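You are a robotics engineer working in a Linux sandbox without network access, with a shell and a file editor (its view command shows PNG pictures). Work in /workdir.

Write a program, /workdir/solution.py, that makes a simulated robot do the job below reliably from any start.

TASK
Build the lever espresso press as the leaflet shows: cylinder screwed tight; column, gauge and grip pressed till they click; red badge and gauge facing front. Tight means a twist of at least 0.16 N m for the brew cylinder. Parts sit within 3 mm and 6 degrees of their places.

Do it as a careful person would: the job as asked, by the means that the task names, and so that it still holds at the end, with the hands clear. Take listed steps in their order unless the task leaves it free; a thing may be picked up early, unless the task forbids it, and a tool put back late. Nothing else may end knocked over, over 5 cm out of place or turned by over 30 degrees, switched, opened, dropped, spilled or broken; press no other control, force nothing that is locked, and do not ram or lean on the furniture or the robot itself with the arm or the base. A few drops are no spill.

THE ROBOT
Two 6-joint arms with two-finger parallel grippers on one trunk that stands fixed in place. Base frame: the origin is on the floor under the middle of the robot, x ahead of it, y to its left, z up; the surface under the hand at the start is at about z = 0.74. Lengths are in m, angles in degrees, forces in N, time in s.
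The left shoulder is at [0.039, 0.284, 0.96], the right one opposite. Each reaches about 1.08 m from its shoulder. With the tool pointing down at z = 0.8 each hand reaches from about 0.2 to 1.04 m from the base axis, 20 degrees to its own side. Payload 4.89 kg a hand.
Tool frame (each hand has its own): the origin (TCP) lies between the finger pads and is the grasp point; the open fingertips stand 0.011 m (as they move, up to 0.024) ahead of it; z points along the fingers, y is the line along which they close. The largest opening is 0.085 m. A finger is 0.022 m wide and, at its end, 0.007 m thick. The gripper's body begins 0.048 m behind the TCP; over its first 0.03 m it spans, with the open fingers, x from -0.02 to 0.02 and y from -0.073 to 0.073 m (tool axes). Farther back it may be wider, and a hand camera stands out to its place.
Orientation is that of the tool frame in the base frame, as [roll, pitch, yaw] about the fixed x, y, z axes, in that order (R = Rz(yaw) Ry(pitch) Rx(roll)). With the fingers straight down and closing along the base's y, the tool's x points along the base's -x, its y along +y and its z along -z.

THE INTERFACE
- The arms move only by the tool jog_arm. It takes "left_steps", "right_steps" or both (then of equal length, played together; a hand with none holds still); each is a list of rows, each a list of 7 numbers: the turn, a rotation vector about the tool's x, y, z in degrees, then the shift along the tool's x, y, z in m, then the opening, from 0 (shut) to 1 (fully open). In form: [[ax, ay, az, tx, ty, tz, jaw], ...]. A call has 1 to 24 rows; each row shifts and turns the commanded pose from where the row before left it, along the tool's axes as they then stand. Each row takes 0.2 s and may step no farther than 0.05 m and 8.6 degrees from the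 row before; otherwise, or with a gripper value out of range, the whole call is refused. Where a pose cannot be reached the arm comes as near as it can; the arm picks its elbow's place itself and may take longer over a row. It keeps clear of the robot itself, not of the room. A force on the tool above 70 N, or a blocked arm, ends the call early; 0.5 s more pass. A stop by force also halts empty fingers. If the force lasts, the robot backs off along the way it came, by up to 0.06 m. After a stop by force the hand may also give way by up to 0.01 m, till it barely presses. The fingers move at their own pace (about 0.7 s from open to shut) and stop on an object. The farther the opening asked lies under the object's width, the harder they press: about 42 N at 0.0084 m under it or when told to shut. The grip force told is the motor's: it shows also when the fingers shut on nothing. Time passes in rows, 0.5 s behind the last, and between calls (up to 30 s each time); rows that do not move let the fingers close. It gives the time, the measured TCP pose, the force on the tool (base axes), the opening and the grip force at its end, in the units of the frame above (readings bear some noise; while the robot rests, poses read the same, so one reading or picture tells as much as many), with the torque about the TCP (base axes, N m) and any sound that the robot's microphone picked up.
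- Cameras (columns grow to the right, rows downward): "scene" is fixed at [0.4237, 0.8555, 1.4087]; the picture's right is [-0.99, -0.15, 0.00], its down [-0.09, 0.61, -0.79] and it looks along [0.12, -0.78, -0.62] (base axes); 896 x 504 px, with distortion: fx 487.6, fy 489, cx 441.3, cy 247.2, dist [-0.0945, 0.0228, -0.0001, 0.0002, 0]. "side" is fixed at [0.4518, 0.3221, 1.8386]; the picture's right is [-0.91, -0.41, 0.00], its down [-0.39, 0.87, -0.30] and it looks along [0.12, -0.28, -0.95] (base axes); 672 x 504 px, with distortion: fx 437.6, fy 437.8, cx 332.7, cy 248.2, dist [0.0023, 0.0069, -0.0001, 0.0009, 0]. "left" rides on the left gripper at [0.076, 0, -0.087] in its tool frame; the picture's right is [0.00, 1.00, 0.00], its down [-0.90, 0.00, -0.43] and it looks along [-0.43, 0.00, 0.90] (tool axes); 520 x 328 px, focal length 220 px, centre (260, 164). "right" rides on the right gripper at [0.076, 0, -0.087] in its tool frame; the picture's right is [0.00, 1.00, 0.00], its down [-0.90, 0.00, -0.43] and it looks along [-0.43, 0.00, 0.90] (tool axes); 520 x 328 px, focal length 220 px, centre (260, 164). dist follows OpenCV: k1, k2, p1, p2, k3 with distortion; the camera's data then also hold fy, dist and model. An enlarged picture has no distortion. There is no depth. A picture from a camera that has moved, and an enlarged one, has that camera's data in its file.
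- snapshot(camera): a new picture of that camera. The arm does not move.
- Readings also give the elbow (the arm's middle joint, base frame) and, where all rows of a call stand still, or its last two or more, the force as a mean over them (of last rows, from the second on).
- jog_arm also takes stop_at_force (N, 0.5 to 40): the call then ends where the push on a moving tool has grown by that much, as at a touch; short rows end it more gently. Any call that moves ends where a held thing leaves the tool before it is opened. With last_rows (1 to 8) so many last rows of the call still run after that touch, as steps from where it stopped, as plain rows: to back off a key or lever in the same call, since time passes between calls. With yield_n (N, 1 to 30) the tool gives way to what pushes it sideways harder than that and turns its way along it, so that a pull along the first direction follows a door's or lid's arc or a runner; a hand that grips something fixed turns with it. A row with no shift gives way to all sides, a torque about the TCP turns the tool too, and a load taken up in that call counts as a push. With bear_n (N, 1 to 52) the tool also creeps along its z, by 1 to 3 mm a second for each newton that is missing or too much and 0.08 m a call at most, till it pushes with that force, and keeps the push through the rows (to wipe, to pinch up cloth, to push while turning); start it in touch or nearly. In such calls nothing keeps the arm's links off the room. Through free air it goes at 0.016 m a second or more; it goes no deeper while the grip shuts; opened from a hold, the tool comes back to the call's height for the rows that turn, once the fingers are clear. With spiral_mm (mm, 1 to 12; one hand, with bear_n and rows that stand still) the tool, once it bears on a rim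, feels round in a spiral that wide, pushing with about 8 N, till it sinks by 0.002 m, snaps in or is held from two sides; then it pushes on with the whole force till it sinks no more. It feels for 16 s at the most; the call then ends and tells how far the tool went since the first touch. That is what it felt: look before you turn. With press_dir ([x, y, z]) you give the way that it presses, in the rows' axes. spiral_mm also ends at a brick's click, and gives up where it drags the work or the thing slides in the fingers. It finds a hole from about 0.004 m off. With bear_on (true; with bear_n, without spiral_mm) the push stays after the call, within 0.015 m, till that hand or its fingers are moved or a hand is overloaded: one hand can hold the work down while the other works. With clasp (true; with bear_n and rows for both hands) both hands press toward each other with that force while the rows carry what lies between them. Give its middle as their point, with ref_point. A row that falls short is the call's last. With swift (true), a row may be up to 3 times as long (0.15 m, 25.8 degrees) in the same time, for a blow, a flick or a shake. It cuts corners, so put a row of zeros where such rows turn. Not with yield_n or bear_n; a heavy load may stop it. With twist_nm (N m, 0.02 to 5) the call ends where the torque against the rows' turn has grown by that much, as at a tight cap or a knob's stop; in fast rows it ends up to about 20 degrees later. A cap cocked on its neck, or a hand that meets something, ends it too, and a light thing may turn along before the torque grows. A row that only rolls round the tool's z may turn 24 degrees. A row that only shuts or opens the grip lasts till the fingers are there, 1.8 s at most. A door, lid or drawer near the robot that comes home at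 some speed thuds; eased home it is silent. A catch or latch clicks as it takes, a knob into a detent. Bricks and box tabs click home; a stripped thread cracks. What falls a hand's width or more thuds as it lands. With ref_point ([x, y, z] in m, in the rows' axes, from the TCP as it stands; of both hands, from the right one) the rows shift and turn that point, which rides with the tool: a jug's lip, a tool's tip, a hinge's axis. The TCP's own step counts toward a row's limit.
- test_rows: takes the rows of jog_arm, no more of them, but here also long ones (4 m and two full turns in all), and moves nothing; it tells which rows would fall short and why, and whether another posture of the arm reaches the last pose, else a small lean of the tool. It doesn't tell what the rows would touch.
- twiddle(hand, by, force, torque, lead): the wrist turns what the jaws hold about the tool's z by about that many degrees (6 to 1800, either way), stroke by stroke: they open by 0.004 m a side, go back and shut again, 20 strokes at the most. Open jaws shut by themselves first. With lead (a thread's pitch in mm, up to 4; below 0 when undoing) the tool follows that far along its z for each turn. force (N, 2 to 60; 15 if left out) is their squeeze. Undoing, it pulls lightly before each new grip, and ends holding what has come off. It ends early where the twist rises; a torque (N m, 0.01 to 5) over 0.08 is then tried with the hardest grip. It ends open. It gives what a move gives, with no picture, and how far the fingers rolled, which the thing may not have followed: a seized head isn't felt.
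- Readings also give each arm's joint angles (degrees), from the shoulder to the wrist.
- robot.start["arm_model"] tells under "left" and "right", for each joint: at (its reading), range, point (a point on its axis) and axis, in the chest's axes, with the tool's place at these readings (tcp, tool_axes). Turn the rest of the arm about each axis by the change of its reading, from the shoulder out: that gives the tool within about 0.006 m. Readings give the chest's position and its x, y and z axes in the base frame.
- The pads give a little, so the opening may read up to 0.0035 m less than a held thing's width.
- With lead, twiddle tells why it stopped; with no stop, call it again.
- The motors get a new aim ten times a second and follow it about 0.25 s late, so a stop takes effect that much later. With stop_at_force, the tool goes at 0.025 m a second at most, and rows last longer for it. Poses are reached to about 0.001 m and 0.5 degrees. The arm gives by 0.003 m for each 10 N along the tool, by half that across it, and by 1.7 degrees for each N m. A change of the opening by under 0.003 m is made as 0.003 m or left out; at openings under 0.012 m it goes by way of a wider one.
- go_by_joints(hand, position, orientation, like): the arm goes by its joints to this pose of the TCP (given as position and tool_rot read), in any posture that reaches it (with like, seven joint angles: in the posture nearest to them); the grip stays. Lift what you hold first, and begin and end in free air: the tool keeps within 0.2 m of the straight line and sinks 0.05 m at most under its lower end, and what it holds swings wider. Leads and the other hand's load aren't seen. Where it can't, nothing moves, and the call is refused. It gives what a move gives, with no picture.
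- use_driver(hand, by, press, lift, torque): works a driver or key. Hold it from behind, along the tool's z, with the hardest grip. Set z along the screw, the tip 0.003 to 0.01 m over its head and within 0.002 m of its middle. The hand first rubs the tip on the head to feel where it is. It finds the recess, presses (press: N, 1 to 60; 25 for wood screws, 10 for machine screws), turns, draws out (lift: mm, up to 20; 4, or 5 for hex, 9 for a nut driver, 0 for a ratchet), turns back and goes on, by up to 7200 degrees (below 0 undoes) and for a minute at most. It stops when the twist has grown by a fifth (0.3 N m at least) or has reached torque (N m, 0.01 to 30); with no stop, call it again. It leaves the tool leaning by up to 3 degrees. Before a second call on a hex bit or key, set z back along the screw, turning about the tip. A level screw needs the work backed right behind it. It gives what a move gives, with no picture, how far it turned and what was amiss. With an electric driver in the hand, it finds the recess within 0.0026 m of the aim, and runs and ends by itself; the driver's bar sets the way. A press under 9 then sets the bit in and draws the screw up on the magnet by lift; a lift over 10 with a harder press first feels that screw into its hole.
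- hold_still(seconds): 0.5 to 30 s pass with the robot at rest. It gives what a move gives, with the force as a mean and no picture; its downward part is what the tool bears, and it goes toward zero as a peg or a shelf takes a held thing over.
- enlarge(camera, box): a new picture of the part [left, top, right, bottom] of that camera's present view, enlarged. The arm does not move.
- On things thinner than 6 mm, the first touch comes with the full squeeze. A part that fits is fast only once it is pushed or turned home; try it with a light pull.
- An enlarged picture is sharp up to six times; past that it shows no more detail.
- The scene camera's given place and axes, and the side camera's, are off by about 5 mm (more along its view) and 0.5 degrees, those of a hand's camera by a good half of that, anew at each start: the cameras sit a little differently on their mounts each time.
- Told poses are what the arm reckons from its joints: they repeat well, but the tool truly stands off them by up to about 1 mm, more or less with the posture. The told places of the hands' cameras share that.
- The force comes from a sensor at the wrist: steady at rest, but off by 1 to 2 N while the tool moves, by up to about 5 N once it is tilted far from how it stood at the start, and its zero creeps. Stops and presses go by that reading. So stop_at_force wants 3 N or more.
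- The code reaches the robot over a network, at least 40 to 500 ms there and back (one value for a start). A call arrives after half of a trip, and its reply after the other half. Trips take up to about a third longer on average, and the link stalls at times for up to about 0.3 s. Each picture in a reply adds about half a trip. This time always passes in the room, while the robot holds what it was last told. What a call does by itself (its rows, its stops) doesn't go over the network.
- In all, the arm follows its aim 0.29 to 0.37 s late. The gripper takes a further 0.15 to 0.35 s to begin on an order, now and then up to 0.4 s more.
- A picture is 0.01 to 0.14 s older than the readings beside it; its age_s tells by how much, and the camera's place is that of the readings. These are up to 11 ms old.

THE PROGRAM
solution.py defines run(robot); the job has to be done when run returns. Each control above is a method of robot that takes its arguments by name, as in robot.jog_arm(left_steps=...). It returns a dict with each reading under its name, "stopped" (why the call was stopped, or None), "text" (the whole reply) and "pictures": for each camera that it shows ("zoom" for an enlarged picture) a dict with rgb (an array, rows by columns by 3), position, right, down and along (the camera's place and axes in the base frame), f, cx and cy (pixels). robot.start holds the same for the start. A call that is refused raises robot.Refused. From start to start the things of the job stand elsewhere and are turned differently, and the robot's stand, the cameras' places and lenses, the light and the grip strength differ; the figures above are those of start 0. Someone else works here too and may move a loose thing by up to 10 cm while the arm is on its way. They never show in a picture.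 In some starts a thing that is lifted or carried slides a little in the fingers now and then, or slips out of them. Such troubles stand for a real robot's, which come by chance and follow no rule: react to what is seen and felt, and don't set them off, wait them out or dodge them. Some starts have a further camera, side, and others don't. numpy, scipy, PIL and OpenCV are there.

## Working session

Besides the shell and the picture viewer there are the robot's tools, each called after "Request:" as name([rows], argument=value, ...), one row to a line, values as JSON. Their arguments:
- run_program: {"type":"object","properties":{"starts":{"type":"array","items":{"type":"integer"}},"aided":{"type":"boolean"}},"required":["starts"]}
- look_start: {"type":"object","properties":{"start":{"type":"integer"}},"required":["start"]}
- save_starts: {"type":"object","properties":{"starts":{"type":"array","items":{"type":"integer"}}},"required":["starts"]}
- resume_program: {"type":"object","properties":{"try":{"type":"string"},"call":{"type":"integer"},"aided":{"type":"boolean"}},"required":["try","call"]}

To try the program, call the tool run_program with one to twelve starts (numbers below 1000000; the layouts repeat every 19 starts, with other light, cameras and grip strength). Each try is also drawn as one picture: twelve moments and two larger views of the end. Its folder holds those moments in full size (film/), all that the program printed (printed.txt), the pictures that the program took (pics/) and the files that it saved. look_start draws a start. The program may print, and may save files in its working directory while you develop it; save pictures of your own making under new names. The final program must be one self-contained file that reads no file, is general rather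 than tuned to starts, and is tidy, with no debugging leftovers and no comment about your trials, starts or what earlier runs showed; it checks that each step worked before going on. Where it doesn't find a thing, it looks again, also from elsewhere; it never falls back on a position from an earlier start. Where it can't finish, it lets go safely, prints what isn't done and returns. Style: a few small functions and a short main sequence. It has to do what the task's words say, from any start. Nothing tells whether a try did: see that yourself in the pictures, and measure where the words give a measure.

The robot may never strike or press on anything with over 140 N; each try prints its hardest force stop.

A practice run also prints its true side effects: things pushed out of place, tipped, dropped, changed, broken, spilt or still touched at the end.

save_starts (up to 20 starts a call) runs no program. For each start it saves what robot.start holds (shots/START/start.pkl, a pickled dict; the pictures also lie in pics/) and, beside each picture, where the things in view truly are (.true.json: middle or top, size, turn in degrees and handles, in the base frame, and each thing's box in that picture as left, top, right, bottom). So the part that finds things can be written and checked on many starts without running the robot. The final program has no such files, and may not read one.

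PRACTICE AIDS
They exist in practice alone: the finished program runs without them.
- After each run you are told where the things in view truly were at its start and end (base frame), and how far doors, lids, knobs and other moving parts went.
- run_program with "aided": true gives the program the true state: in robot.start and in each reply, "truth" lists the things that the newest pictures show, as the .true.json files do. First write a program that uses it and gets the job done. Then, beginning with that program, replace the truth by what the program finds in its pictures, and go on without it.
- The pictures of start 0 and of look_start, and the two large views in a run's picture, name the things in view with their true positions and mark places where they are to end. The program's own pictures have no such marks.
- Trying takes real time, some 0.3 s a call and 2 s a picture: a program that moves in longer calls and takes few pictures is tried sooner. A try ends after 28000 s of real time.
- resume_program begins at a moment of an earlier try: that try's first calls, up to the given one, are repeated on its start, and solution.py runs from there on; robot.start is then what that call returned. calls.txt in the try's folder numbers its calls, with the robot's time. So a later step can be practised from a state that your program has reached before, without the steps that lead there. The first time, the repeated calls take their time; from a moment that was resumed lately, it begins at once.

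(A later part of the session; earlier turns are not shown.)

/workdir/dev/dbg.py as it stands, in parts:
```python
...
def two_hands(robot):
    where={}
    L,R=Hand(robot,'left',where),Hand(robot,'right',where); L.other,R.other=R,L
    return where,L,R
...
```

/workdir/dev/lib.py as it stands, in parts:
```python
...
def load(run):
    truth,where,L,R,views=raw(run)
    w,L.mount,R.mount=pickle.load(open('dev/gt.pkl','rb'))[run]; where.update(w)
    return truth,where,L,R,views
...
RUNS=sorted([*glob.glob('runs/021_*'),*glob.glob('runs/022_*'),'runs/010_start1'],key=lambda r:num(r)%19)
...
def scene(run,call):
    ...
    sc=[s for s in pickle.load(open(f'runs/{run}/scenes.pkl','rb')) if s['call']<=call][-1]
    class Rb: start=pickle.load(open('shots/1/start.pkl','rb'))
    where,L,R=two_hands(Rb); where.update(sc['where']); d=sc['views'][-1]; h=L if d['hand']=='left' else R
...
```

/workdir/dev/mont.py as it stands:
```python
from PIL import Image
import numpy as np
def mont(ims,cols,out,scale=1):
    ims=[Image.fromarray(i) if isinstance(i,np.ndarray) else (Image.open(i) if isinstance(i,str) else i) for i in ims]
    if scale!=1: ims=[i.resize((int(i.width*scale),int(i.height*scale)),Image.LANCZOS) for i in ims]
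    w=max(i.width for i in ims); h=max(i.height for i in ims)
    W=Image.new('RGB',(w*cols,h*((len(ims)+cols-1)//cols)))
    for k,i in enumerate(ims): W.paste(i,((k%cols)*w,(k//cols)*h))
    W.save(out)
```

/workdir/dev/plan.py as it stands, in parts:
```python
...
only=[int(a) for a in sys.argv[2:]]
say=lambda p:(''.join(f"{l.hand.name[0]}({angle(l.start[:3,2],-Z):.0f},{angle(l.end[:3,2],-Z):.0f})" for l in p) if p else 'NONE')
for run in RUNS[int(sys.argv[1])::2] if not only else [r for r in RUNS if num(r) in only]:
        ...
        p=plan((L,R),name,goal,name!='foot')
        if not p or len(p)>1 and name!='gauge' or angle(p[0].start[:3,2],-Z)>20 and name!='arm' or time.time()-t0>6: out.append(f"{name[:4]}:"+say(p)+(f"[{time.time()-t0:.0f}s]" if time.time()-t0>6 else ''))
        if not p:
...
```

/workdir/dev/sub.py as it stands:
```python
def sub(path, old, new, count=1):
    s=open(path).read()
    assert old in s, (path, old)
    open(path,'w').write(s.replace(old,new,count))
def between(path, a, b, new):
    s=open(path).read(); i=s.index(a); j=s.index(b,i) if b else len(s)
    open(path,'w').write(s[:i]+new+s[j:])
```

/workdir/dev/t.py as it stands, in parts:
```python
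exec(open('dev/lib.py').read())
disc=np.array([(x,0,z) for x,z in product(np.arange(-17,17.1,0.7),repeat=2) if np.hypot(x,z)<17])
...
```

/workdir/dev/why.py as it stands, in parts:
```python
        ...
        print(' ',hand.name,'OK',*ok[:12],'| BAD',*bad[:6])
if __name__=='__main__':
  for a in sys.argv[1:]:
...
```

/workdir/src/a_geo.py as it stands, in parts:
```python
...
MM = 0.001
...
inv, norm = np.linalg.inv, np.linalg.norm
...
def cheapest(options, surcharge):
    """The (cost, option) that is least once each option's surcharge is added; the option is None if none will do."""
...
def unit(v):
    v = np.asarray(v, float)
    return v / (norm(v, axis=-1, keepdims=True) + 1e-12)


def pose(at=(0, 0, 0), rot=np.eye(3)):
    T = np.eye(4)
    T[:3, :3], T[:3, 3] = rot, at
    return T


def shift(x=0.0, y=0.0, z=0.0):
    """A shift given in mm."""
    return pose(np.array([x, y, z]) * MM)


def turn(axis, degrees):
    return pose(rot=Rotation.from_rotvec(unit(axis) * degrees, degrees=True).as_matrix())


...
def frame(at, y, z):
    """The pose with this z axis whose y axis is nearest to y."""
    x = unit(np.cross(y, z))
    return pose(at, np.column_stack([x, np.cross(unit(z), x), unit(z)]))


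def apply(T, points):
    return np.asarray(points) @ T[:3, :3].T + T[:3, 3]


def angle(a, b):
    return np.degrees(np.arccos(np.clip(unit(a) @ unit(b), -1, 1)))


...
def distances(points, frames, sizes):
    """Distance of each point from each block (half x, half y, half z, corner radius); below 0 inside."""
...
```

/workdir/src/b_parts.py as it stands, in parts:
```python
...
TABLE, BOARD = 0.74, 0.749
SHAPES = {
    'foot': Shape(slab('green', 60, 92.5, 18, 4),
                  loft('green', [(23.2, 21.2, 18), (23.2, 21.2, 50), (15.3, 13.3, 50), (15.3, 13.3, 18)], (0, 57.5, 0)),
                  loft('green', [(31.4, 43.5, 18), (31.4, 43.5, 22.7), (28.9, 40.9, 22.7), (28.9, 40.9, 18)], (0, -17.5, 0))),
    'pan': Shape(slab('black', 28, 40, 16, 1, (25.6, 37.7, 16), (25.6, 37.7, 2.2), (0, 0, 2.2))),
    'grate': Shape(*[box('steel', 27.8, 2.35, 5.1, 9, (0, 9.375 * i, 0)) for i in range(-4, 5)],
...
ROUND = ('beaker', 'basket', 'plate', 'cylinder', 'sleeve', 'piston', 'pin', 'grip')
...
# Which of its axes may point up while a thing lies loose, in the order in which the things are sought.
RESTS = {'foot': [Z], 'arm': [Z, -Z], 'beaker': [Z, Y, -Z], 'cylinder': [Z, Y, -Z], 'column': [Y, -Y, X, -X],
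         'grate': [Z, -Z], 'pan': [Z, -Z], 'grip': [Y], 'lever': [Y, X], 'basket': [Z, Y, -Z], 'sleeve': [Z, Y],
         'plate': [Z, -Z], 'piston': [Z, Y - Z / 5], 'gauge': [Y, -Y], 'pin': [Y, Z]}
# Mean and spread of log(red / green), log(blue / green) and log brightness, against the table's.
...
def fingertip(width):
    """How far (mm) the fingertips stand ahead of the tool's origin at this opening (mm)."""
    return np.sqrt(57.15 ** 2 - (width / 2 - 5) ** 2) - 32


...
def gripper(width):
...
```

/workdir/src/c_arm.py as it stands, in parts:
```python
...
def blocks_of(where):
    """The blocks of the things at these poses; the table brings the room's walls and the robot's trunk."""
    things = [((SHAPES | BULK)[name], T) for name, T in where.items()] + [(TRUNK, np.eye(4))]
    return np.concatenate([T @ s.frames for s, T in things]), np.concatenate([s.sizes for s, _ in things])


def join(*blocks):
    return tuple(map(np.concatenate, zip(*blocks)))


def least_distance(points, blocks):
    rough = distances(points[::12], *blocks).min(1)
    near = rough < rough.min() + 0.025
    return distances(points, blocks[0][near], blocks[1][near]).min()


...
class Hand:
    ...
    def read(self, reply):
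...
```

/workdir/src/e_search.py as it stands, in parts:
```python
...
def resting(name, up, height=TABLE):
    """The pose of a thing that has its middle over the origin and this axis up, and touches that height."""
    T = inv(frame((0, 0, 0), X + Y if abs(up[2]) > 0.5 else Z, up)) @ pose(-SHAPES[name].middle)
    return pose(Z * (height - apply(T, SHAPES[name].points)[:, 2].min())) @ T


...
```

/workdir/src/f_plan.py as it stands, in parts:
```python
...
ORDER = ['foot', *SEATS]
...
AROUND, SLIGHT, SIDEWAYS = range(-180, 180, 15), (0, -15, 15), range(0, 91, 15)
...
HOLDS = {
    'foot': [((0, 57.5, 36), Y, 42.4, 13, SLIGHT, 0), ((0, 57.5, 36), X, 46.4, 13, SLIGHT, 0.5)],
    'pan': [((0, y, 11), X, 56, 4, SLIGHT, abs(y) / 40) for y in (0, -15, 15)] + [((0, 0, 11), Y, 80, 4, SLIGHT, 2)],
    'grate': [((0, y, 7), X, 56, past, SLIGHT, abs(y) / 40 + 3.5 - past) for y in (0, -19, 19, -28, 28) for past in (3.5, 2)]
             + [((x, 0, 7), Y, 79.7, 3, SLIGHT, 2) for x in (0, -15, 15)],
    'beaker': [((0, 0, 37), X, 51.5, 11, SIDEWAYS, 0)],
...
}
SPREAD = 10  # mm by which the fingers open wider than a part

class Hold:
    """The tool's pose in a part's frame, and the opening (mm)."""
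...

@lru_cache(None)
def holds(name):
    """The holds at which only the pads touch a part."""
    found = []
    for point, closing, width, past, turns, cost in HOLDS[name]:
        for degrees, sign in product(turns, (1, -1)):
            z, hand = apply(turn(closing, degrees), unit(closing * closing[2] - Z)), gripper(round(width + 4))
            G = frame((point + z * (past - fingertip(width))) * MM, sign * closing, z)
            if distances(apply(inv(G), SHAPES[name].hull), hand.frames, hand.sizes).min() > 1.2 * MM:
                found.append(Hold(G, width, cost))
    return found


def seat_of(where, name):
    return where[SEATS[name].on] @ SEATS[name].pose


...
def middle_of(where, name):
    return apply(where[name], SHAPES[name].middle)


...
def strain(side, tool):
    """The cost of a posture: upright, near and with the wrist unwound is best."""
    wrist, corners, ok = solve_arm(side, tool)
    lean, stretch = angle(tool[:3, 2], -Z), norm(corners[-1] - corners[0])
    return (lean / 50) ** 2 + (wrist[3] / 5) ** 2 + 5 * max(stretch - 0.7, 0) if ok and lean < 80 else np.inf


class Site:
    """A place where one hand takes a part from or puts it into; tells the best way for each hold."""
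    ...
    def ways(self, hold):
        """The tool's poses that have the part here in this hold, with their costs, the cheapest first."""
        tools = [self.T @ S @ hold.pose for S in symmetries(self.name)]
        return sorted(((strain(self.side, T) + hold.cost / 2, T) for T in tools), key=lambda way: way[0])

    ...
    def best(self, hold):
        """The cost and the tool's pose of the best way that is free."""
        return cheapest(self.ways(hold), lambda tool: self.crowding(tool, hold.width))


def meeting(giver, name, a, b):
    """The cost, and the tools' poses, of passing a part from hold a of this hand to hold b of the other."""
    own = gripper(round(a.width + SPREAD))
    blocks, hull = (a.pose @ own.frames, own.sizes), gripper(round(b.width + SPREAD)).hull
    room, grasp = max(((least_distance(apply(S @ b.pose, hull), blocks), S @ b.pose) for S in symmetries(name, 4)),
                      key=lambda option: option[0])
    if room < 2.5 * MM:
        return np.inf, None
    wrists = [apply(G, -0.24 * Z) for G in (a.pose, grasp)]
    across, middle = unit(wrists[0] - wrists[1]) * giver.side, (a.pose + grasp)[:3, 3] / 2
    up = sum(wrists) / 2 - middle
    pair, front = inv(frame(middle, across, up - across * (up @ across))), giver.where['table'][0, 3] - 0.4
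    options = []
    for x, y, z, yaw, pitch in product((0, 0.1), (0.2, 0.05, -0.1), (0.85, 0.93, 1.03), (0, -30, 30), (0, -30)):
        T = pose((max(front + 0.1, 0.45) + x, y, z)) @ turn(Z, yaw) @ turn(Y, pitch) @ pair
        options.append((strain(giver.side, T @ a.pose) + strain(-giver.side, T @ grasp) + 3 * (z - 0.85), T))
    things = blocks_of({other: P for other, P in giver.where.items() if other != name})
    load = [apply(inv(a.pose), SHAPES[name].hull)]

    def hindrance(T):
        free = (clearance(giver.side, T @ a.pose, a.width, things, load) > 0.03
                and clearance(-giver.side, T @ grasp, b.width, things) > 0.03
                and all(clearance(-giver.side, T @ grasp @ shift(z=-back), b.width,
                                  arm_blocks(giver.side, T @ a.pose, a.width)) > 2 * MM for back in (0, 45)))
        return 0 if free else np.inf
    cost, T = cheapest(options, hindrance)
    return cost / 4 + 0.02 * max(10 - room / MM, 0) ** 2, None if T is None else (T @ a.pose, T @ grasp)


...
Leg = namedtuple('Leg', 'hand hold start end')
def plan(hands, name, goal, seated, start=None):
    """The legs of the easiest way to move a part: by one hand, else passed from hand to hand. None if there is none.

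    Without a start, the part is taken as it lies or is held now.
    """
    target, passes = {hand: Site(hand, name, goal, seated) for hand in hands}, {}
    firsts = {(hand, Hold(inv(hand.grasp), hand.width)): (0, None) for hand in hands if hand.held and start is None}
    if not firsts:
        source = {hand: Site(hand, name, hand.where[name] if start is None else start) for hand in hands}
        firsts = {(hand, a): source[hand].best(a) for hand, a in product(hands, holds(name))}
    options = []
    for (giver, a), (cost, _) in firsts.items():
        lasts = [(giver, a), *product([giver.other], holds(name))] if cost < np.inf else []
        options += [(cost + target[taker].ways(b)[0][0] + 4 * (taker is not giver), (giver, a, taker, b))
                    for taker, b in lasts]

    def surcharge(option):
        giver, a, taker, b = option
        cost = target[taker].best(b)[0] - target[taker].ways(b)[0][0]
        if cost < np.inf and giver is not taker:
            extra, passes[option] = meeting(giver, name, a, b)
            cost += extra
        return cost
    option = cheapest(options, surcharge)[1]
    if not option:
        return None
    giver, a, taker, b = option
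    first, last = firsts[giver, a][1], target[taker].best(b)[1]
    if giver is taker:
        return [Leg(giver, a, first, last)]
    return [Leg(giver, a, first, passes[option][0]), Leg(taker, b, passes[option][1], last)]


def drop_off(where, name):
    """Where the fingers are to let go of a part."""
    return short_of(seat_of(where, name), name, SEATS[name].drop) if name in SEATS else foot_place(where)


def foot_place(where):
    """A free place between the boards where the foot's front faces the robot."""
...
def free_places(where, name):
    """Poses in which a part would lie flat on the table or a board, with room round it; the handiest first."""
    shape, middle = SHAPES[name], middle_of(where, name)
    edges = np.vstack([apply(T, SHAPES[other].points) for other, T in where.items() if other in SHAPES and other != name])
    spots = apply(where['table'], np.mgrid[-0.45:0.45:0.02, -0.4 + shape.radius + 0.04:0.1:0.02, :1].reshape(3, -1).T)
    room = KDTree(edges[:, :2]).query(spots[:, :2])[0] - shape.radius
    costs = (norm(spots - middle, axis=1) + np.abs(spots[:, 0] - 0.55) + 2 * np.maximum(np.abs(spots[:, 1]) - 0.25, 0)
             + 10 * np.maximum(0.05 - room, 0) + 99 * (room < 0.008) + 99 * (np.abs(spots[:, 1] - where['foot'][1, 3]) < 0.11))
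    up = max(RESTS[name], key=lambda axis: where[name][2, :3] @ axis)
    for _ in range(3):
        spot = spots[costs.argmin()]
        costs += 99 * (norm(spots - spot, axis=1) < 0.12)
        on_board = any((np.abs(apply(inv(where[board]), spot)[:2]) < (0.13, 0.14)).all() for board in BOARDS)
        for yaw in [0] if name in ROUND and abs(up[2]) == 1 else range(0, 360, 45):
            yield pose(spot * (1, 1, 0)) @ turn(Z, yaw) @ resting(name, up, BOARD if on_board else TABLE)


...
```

```bash
cd /workdir && export OMP_NUM_THREADS=1 OPENBLAS_NUM_THREADS=1 && mkdir -p bak && cp -r src bak/src_024 && python3 - <<'EOF'
exec(open('dev/sub.py').read())
# ---- holds
sub('src/f_plan.py',"SPREAD = 10",'''# Holds for a part that has come to lie wrong side up or hard by something; mostly the other hand then takes over.
ANYWAY, OVERHEAD = range(0, 181, 15), range(120, 241, 15)
SPARE_HOLDS = {
    'pan': [((0, y, z), X, 56, 2, range(-180, 180, 30), 0) for y in (0, -28, 28) for z in (5, 11)]
           + [((x, 0, z), Y, 80, 2, range(-180, 180, 30), 1) for x in (-15, 15) for z in (5, 11)],
    'grate': [((0, y, 1), X, 48.2, past, OVERHEAD, 2.5 - past) for y in (0, -24, 24) for past in (2.5, 0)]
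             + [((0, y, 7), X, 56, 1, (-30, 30), 0) for y in (-28, 28)] + [((0, 0, 1), Y, 71, 2.5, (180,), 1)],
    'beaker': [((0, 0, 26), X, 52, 6, ANYWAY, 0), ((12, 0, 25), Z, 50.3, 4, (0,), 1)],
    'column': [((0, 0, z), axis, width, past, AROUND, 0) for z, past in ((25, 8), (165, 8), (115, 2))
               for axis, width in ((X, 30), (Y, 26))],
    'arm': [((0, 75, 10), X, 42.3, 7, OVERHEAD, 0), ((0, 75, 25), Y, 38.4, 7, AROUND, 0),
            ((0, 75, 17), Z, 34, 7, AROUND, 1)],
    'basket': [((0, 0, 10), X, 41.2, 6, ANYWAY, 0), ((12, 0, 15.5), Z, 31, 4, (0,), 1)],
    'plate': [((0, 0, 1), X, 33.4, past, OVERHEAD[:5], 2.5 - past) for past in (2.5, 0)],
    'cylinder': [((0, 0, 9), X, 57.4, 6, ANYWAY, 0), ((16, 0, 28), Z, 56, 4, (0,), 1)],
    'sleeve': [((0, 0, 15), X, 59, 4, ANYWAY, 0), ((20, 0, 15), Z, 30, 4, (0,), 1)],
    'piston': [((0, 0, 6.5), X, 38.2, 4, ANYWAY, 0), ((0, 0, 54), X, 14.8, 2, ANYWAY, 0),
               ((0, 0, 32.5), Z, 65, 3, (0,), 1)],
    'gauge': [((0, 0, 38), turn(Y, a)[:3, 0], 40.2, 0, range(-135, 136, 45), 0) for a in (0, -30, 30, -55, 55)]
             + [((0, 0, 38), Y, 18, 4, AROUND, 0)],
    'lever': [((0, 0, z), axis, width, 2, range(45, 136, 15), 0) for z in (15, 58, 105)
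              for axis, width in ((X, 11.6), (Y, 19.2))],
    'pin': [((0, 0, 8), X, 17.7, 3, ANYWAY, 0), ((0, 0, 33), X, 6, 3, ANYWAY[:9], 0), ((0, 0, 21.7), Z, 43.4, 3, (0,), 1)],
    'grip': [((0, 0, z), X, 25.8, 4, ANYWAY, 0) for z in (14, 62)] + [((0, 0, 39.7), Z, 79.4, 5, (0,), 1)],
}
SPREAD = 10''')
between('src/f_plan.py','@lru_cache(None)\ndef holds','def seat_of','''@lru_cache(None)
def holds(name):
    """The holds at which only the pads touch a part."""
    found = []
    for table, extra in ((HOLDS, 0), (SPARE_HOLDS, 8)):
        for point, closing, width, past, turns, cost in table.get(name, ()):
            hand, straight = gripper(round(width + 4)), -X if closing is Z else unit(closing * closing[2] - Z)
            for degrees, sign in product(turns, (1, -1)):
                z = apply(turn(closing, degrees), straight)
                G = frame((point + z * (past - fingertip(width))) * MM, sign * closing, z)
                if distances(apply(inv(G), SHAPES[name].hull), hand.frames, hand.sizes).min() > 1.2 * MM:
                    found.append(Hold(G, width, cost + extra))
    return found


''')
sub('src/f_plan.py',"if ok and lean < 80 else","if ok and lean < 95 else")
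sub('src/f_plan.py',"    up = sum(wrists) / 2 - middle\n","    up = sum(wrists) / 2 - middle + a.pose[:3, 0] * MM\n")
between('src/f_plan.py','    target, passes = ','def drop_off','''    target, passes = {hand: Site(hand, name, goal, seated) for hand in hands}, {}
    source = {hand: Site(hand, name, hand.where[name] if start is None else start) for hand in hands}
    held = [(hand, Hold(inv(hand.grasp), hand.width)) for hand in hands if hand.held and start is None]
    options = []
    for giver, a in held or product(hands, holds(name)):
        for taker, b in [(giver, a), *product([giver.other], holds(name))]:
            least = (0 if held else source[giver].ways(a)[0][0]) + target[taker].ways(b)[0][0]
            options.append((least + 4 * (taker is not giver), (giver, a, taker, b)))

    def surcharge(option):
        giver, a, taker, b = option
        cost = 0 if held else source[giver].best(a)[0] - source[giver].ways(a)[0][0]
        if cost < np.inf:
            cost += target[taker].best(b)[0] - target[taker].ways(b)[0][0]
        if cost < np.inf and giver is not taker:
            extra, passes[option] = meeting(giver, name, a, b) if len(passes) < 400 else (np.inf, None)
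            cost += extra
        return cost
    option = cheapest(options, surcharge)[1]
    if not option:
        return None
    giver, a, taker, b = option
    first, last = giver.tool if held else source[giver].best(a)[1], target[taker].best(b)[1]
    if giver is taker:
        return [Leg(giver, a, first, last)]
    return [Leg(giver, a, first, passes[option][0]), Leg(taker, b, passes[option][1], last)]


''')
sub('src/f_plan.py','''    up = max(RESTS[name], key=lambda axis: where[name][2, :3] @ axis)
    for _ in range(3):
''','''    now = max(RESTS[name], key=lambda axis: where[name][2, :3] @ axis)
    for _ in range(3):
''')
sub('src/f_plan.py','''        for yaw in [0] if name in ROUND and abs(up[2]) == 1 else range(0, 360, 45):
            yield pose(spot * (1, 1, 0)) @ turn(Z, yaw) @ resting(name, up, BOARD if on_board else TABLE)
''','''        for up in RESTS[name][:1] + [now] * (now is not RESTS[name][0]):
            for yaw in [0] if name in ROUND and abs(up[2]) == 1 else range(0, 360, 45):
                yield pose(spot * (1, 1, 0)) @ turn(Z, yaw) @ resting(name, up, BOARD if on_board else TABLE)
''')
sub('src/b_parts.py',"'arm': [Z, -Z],","'arm': [Z, -Z, X],")
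sub('src/b_parts.py',"'grip': [Y],","'grip': [Y, Z],")
sub('src/b_parts.py',"'gauge': [Y, -Y],","'gauge': [Y, -Y, X],")
EOF
cat > dev/drops.py <<'EOF'
# planning for parts dropped at random along their way
exec(open('dev/lib.py').read())
seed=int(sys.argv[1]); rng=np.random.default_rng(seed); names=sys.argv[3:] or ORDER[1:]
GT=pickle.load(open('dev/gt.pkl','rb'))
class Rb: start=pickle.load(open('shots/1/start.pkl','rb'))
say=lambda p:(''.join(f"{l.hand.name[0]}({angle(l.start[:3,2],-Z):.0f},{angle(l.end[:3,2],-Z):.0f})" for l in p) if p else 'NONE')
def dropped(name,rng):
    where,L,R=two_hands(Rb); where.update(GT[RUNS[rng.integers(19)]][0]); L.tool,R.tool=L.home,R.home
    for n in ORDER[:ORDER.index(name)]: where[n]=seat_of(where,n) if n!='foot' else foot_place(where)
    a,b=middle_of(where,name),apply(seat_of(where,name),SHAPES[name].middle)
    blocks=blocks_of({n:T for n,T in where.items() if n!=name})
    while True:
        k=rng.integers(len(RESTS[name])); p=a+(b-a)*rng.uniform(0.3,1)+rng.normal(0,.03,3)
        for h in(TABLE,BOARD,TABLE+.018):
            T=pose(p*(1,1,0))@turn(Z,rng.uniform(0,360))@resting(name,RESTS[name][k],h); hull=apply(T,SHAPES[name].hull)
            if least_distance(hull,blocks)>-.0005 and (h==TABLE or distances(np.array([[*p[:2],h]]),*blocks).min()<.001):
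                where[name]=T; return where,L,R,k,h
if __name__=='__main__':
  for name in names:
    for i in range(int(sys.argv[2])):
        key=seed*1000+ORDER.index(name)*50+i
        where,L,R,k,h=dropped(name,np.random.default_rng(key)); t0=time.time(); goal=drop_off(where,name)
        p=plan((L,R),name,goal,True); out=say(p)
        if not p:
            for P in free_places(where,name):
                b=plan((L,R),name,goal,True,P); a=b and plan((L,R),name,shift(z=3)@P,False)
                if a: out=f'via {say(a)} {say(b)}'; break
                if time.time()-t0>60: out='NONE (time)'; break
        print(name,key,RESTS[name][k].astype(int),f'h{(h-TABLE)*1000:.0f}',np.round(apply(inv(where['foot']),middle_of(where,name))[:2]*1000),out,f'{time.time()-t0:.0f}s',flush=True)
EOF
python3 -c "
exec(open('dev/lib.py').read())
t=time.time(); print({n:len(holds(n)) for n in ORDER},time.time()-t)"
(timeout 560 python3 dev/drops.py 1 6 pan grate beaker column arm basket plate > t0.txt 2>&1 &) ; timeout 560 python3 dev/drops.py 1 6 cylinder sleeve piston gauge lever pin grip > t1.txt 2>&1; cat t0.txt t1.txt | cut -c1-110
```

```text
{'foot': 12, 'pan': 256, 'grate': 112, 'beaker': 42, 'column': 320, 'arm': 89, 'basket': 22, 'plate': 18, 'cylinder': 42, 'sleeve': 42, 'piston': 70, 'gauge': 312, 'lever': 94, 'pin': 48, 'grip': 60} 1.0319318771362305
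pan 1050 [ 0  0 -1] h9 [-146.   12.] l(30,70)r(80,0) 25s
pan 1051 [0 0 1] h18 [-305.   -3.] l(0,0) 0s
pan 1052 [0 0 1] h9 [-226.  -58.] l(0,0) 0s
pan 1053 [ 0  0 -1] h18 [-273.  -10.] r(30,78)l(72,0) 27s
pan 1054 [ 0  0 -1] h18 [-297.  -26.] l(30,78)r(72,0) 26s
pan 1055 [0 0 1] h9 [-264.  -50.] l(0,0) 0s
grate 1100 [0 0 1] h9 [-278.  -55.] l(0,0) 0s
grate 1101 [ 0  0 -1] h9 [-171.   29.] l(0,90)r(90,0) 6s
grate 1102 [ 0  0 -1] h0 [-101.  -64.] r(0,90)l(90,0) 23s
grate 1103 [ 0  0 -1] h9 [-231.  -47.] r(0,95)l(85,0) 24s
grate 1104 [0 0 1] h9 [-217.   13.] l(0,0) 0s
grate 1105 [ 0  0 -1] h9 [-127.  -44.] l(0,95)r(85,0) 22s
beaker 1150 [0 0 1] h0 [ -85. -124.] r(0,0) 1s
beaker 1151 [ 0  0 -1] h9 [-184.   21.] r(30,75)l(75,0) 7s
beaker 1152 [0 0 1] h9 [-181. -130.] l(0,0) 1s
beaker 1153 [0 1 0] h0 [-152. -129.] l(45,45) 1s
beaker 1154 [0 1 0] h0 [-139.  -53.] l(45,45) 1s
beaker 1155 [0 1 0] h9 [-148.  -74.] l(45,45) 1s
column 1200 [1 0 0] h9 [-263.   89.] l(45,45) 1s
column 1201 [ 0 -1  0] h0 [-131.   72.] r(45,45) 1s
column 1202 [0 1 0] h18 [-55.  72.] l(15,25)r(51,15) 12s
column 1203 [ 0 -1  0] h18 [-52.  88.] l(30,60) 0s
column 1204 [ 0 -1  0] h9 [-177.   61.] l(45,45) 1s
column 1205 [-1  0  0] h0 [-46. 127.] l(45,45) 0s
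arm 1250 [1 0 0] h0 [-116.   95.] l(15,44)r(46,0) 7s
arm 1251 [ 0  0 -1] h0 [-115.  105.] r(30,90)l(90,30) 4s
arm 1252 [0 0 1] h9 [-139.   13.] l(30,30) 0s
arm 1253 [0 0 1] h0 [-77. 143.] l(30,30) 0s
arm 1254 [1 0 0] h18 [-49.  27.] NONE (time) 62s
arm 1255 [1 0 0] h9 [-151.   13.] l(45,55)r(56,30) 8s
basket 1300 [0 1 0] h18 [ 56. -24.] r(30,45)l(45,0) 2s
basket 1301 [0 0 1] h0 [123.  -1.] r(0,0) 1s
cylinder 1400 [ 0  0 -1] h9 [172. -33.] r(15,82)l(83,0) 10s
cylinder 1401 [ 0  0 -1] h9 [171. -63.] r(15,80)l(79,15) 9s
cylinder 1402 [0 1 0] h9 [158. -54.] r(15,75) 1s
cylinder 1403 [0 1 0] h9 [200. -54.] r(45,45) 1s
cylinder 1404 [ 0  0 -1] h9 [274. -75.] r(15,80)l(79,15) 8s
cylinder 1405 [0 1 0] h0 [101. -92.] r(21,75) 1s
sleeve 1450 [0 0 1] h0 [101.  15.] r(0,0) 1s
sleeve 1451 [0 0 1] h18 [56. 56.] r(30,30) 1s
sleeve 1452 [0 0 1] h0 [101.  41.] r(0,0) 1s
sleeve 1453 [0 1 0] h9 [133.  13.] r(15,53)l(52,0) 3s
sleeve 1454 [0 0 1] h0 [118. -19.] l(0,0) 1s
sleeve 1455 [0 1 0] h0 [ 95. -24.] r(45,45) 1s
piston 1500 [0 1 0] h18 [ 55. -13.] r(34,57)l(63,0) 6s
piston 1501 [0 1 0] h18 [42.  3.] NONE (time) 65s
piston 1502 [0 0 1] h0 [94. 68.] r(0,0) 1s
piston 1503 [0 0 1] h0 [122.  47.] r(0,0) 1s
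piston 1504 [0 1 0] h0 [146. -43.] l(4,51)r(54,0) 3s
piston 1505 [0 1 0] h18 [ 40. -48.] r(23,57)l(63,0) 4s
gauge 1550 [1 0 0] h9 [260.  36.] r(35,55) 1s
gauge 1551 [ 0 -1  0] h9 [186.  16.] r(0,45)l(45,0) 9s
gauge 1552 [1 0 0] h0 [122. -28.] via l(30,45)r(45,0) r(0,45)l(45,0) 24s
gauge 1553 [ 0 -1  0] h9 [205.  94.] r(0,45)l(45,0) 6s
gauge 1554 [1 0 0] h0 [97. 71.] via r(45,38)l(37,15) r(0,45)l(45,0) 30s
gauge 1555 [ 0 -1  0] h9 [182.  -1.] r(30,67) 1s
lever 1600 [0 1 0] h0 [ 88. -24.] r(30,29) 8s
lever 1601 [1 0 0] h9 [122.  74.] r(15,47)l(43,2) 3s
lever 1602 [1 0 0] h18 [59.  4.] NONE 53s
lever 1603 [1 0 0] h9 [189.  50.] r(15,47)l(43,2) 3s
lever 1604 [1 0 0] h0 [140.  29.] r(0,44)l(46,14) 2s
lever 1605 [1 0 0] h9 [174. -39.] r(0,44)l(46,17) 1s
pin 1650 [0 0 1] h9 [248. 164.] r(0,48)l(42,15) 5s
pin 1651 [0 1 0] h0 [129. 124.] r(0,15) 1s
pin 1652 [0 1 0] h0 [134.  87.] r(0,0) 1s
pin 1653 [0 1 0] h18 [60. 70.] r(30,0) 1s
pin 1654 [0 1 0] h9 [170.  92.] r(15,0) 1s
pin 1655 [0 0 1] h9 [219. 140.] r(0,48)l(42,15) 4s
grip 1700 [0 0 1] h0 [113.  49.] r(75,17) 1s
grip 1701 [0 0 1] h0 [103.  53.] r(75,17) 1s
grip 1702 [0 0 1] h9 [144. 130.] r(0,48)l(42,2) 4s
grip 1703 [0 0 1] h0 [132.  55.] r(75,17) 1s
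grip 1704 [0 0 1] h0 [93. 61.] r(75,17) 1s
grip 1705 [0 0 1] h0 [  20. -107.] l(75,17) 1s
```

```bash
cd /workdir; wc -l src/*; cat dev/mk.sh dev/final.sh dev/tr.sh; ls runs | tail -20
```

```text
  174 src/a_geo.py
   81 src/b_parts.py
  171 src/c_arm.py
  181 src/d_vision.py
  250 src/e_search.py
  303 src/f_plan.py
  113 src/g_look.py
  323 src/h_act.py
   41 src/i_main.py
 1637 total
#!/bin/bash
# mk.sh [run label [until]]  -> dev solution.py (optionally with the state to resume from)
cd /workdir; cat src/*.py dev/dbg.py > solution.py
if [ -n "$1" ]; then python3 - "$1" "$2" "$3" <<'P'
import sys,base64,pickle
b=open(f'runs/{sys.argv[1]}/state_{sys.argv[2]}.pkl','rb').read()
open('solution.py','a').write(f"\nBLOB={base64.b64encode(b)!r}\nFROM={sys.argv[2]!r}\nUNTIL={sys.argv[3]!r}\n"); print('resume',sys.argv[1],'call',pickle.loads(b)[0])
P
else echo -e "\nBLOB=FROM=None" >> solution.py; fi
#!/bin/bash
# the program without the development lines
cd /workdir; cat src/*.py | grep -v '  #D$' | sed 's/#F //' > solution.py; python3 -m pyflakes solution.py 2>/dev/null; python3 -c "import ast;ast.parse(open('solution.py').read())"; wc -l solution.py
#!/bin/bash
# the notable lines of runs
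for d in "$@"; do echo "## $d"; grep -i "trouble\|LOST\|STOPPED [[]\|WRONG\|touched\|spiral\|doubtful\|thud\|crack\|wide\|regard\|Error\|== end\|plan.*(.*(" $d/printed.txt | grep -v "^  \|^<run" | sed 's/the [a-z]* tool went since the first touch//; s/| stopped in row . ([a-z]* hand): it sank.*/SANK/' | cut -c1-${W:-130} | head -${N:-40}; done
021_start15
021_start16
021_start17
021_start18
022_start19
022_start21
022_start22
022_start23
022_start24
022_start25
022_start26
022_start27
022_start28
022_start29
023_start0
023_start2
024_start3
024_start4
024_start5
024_start6
```

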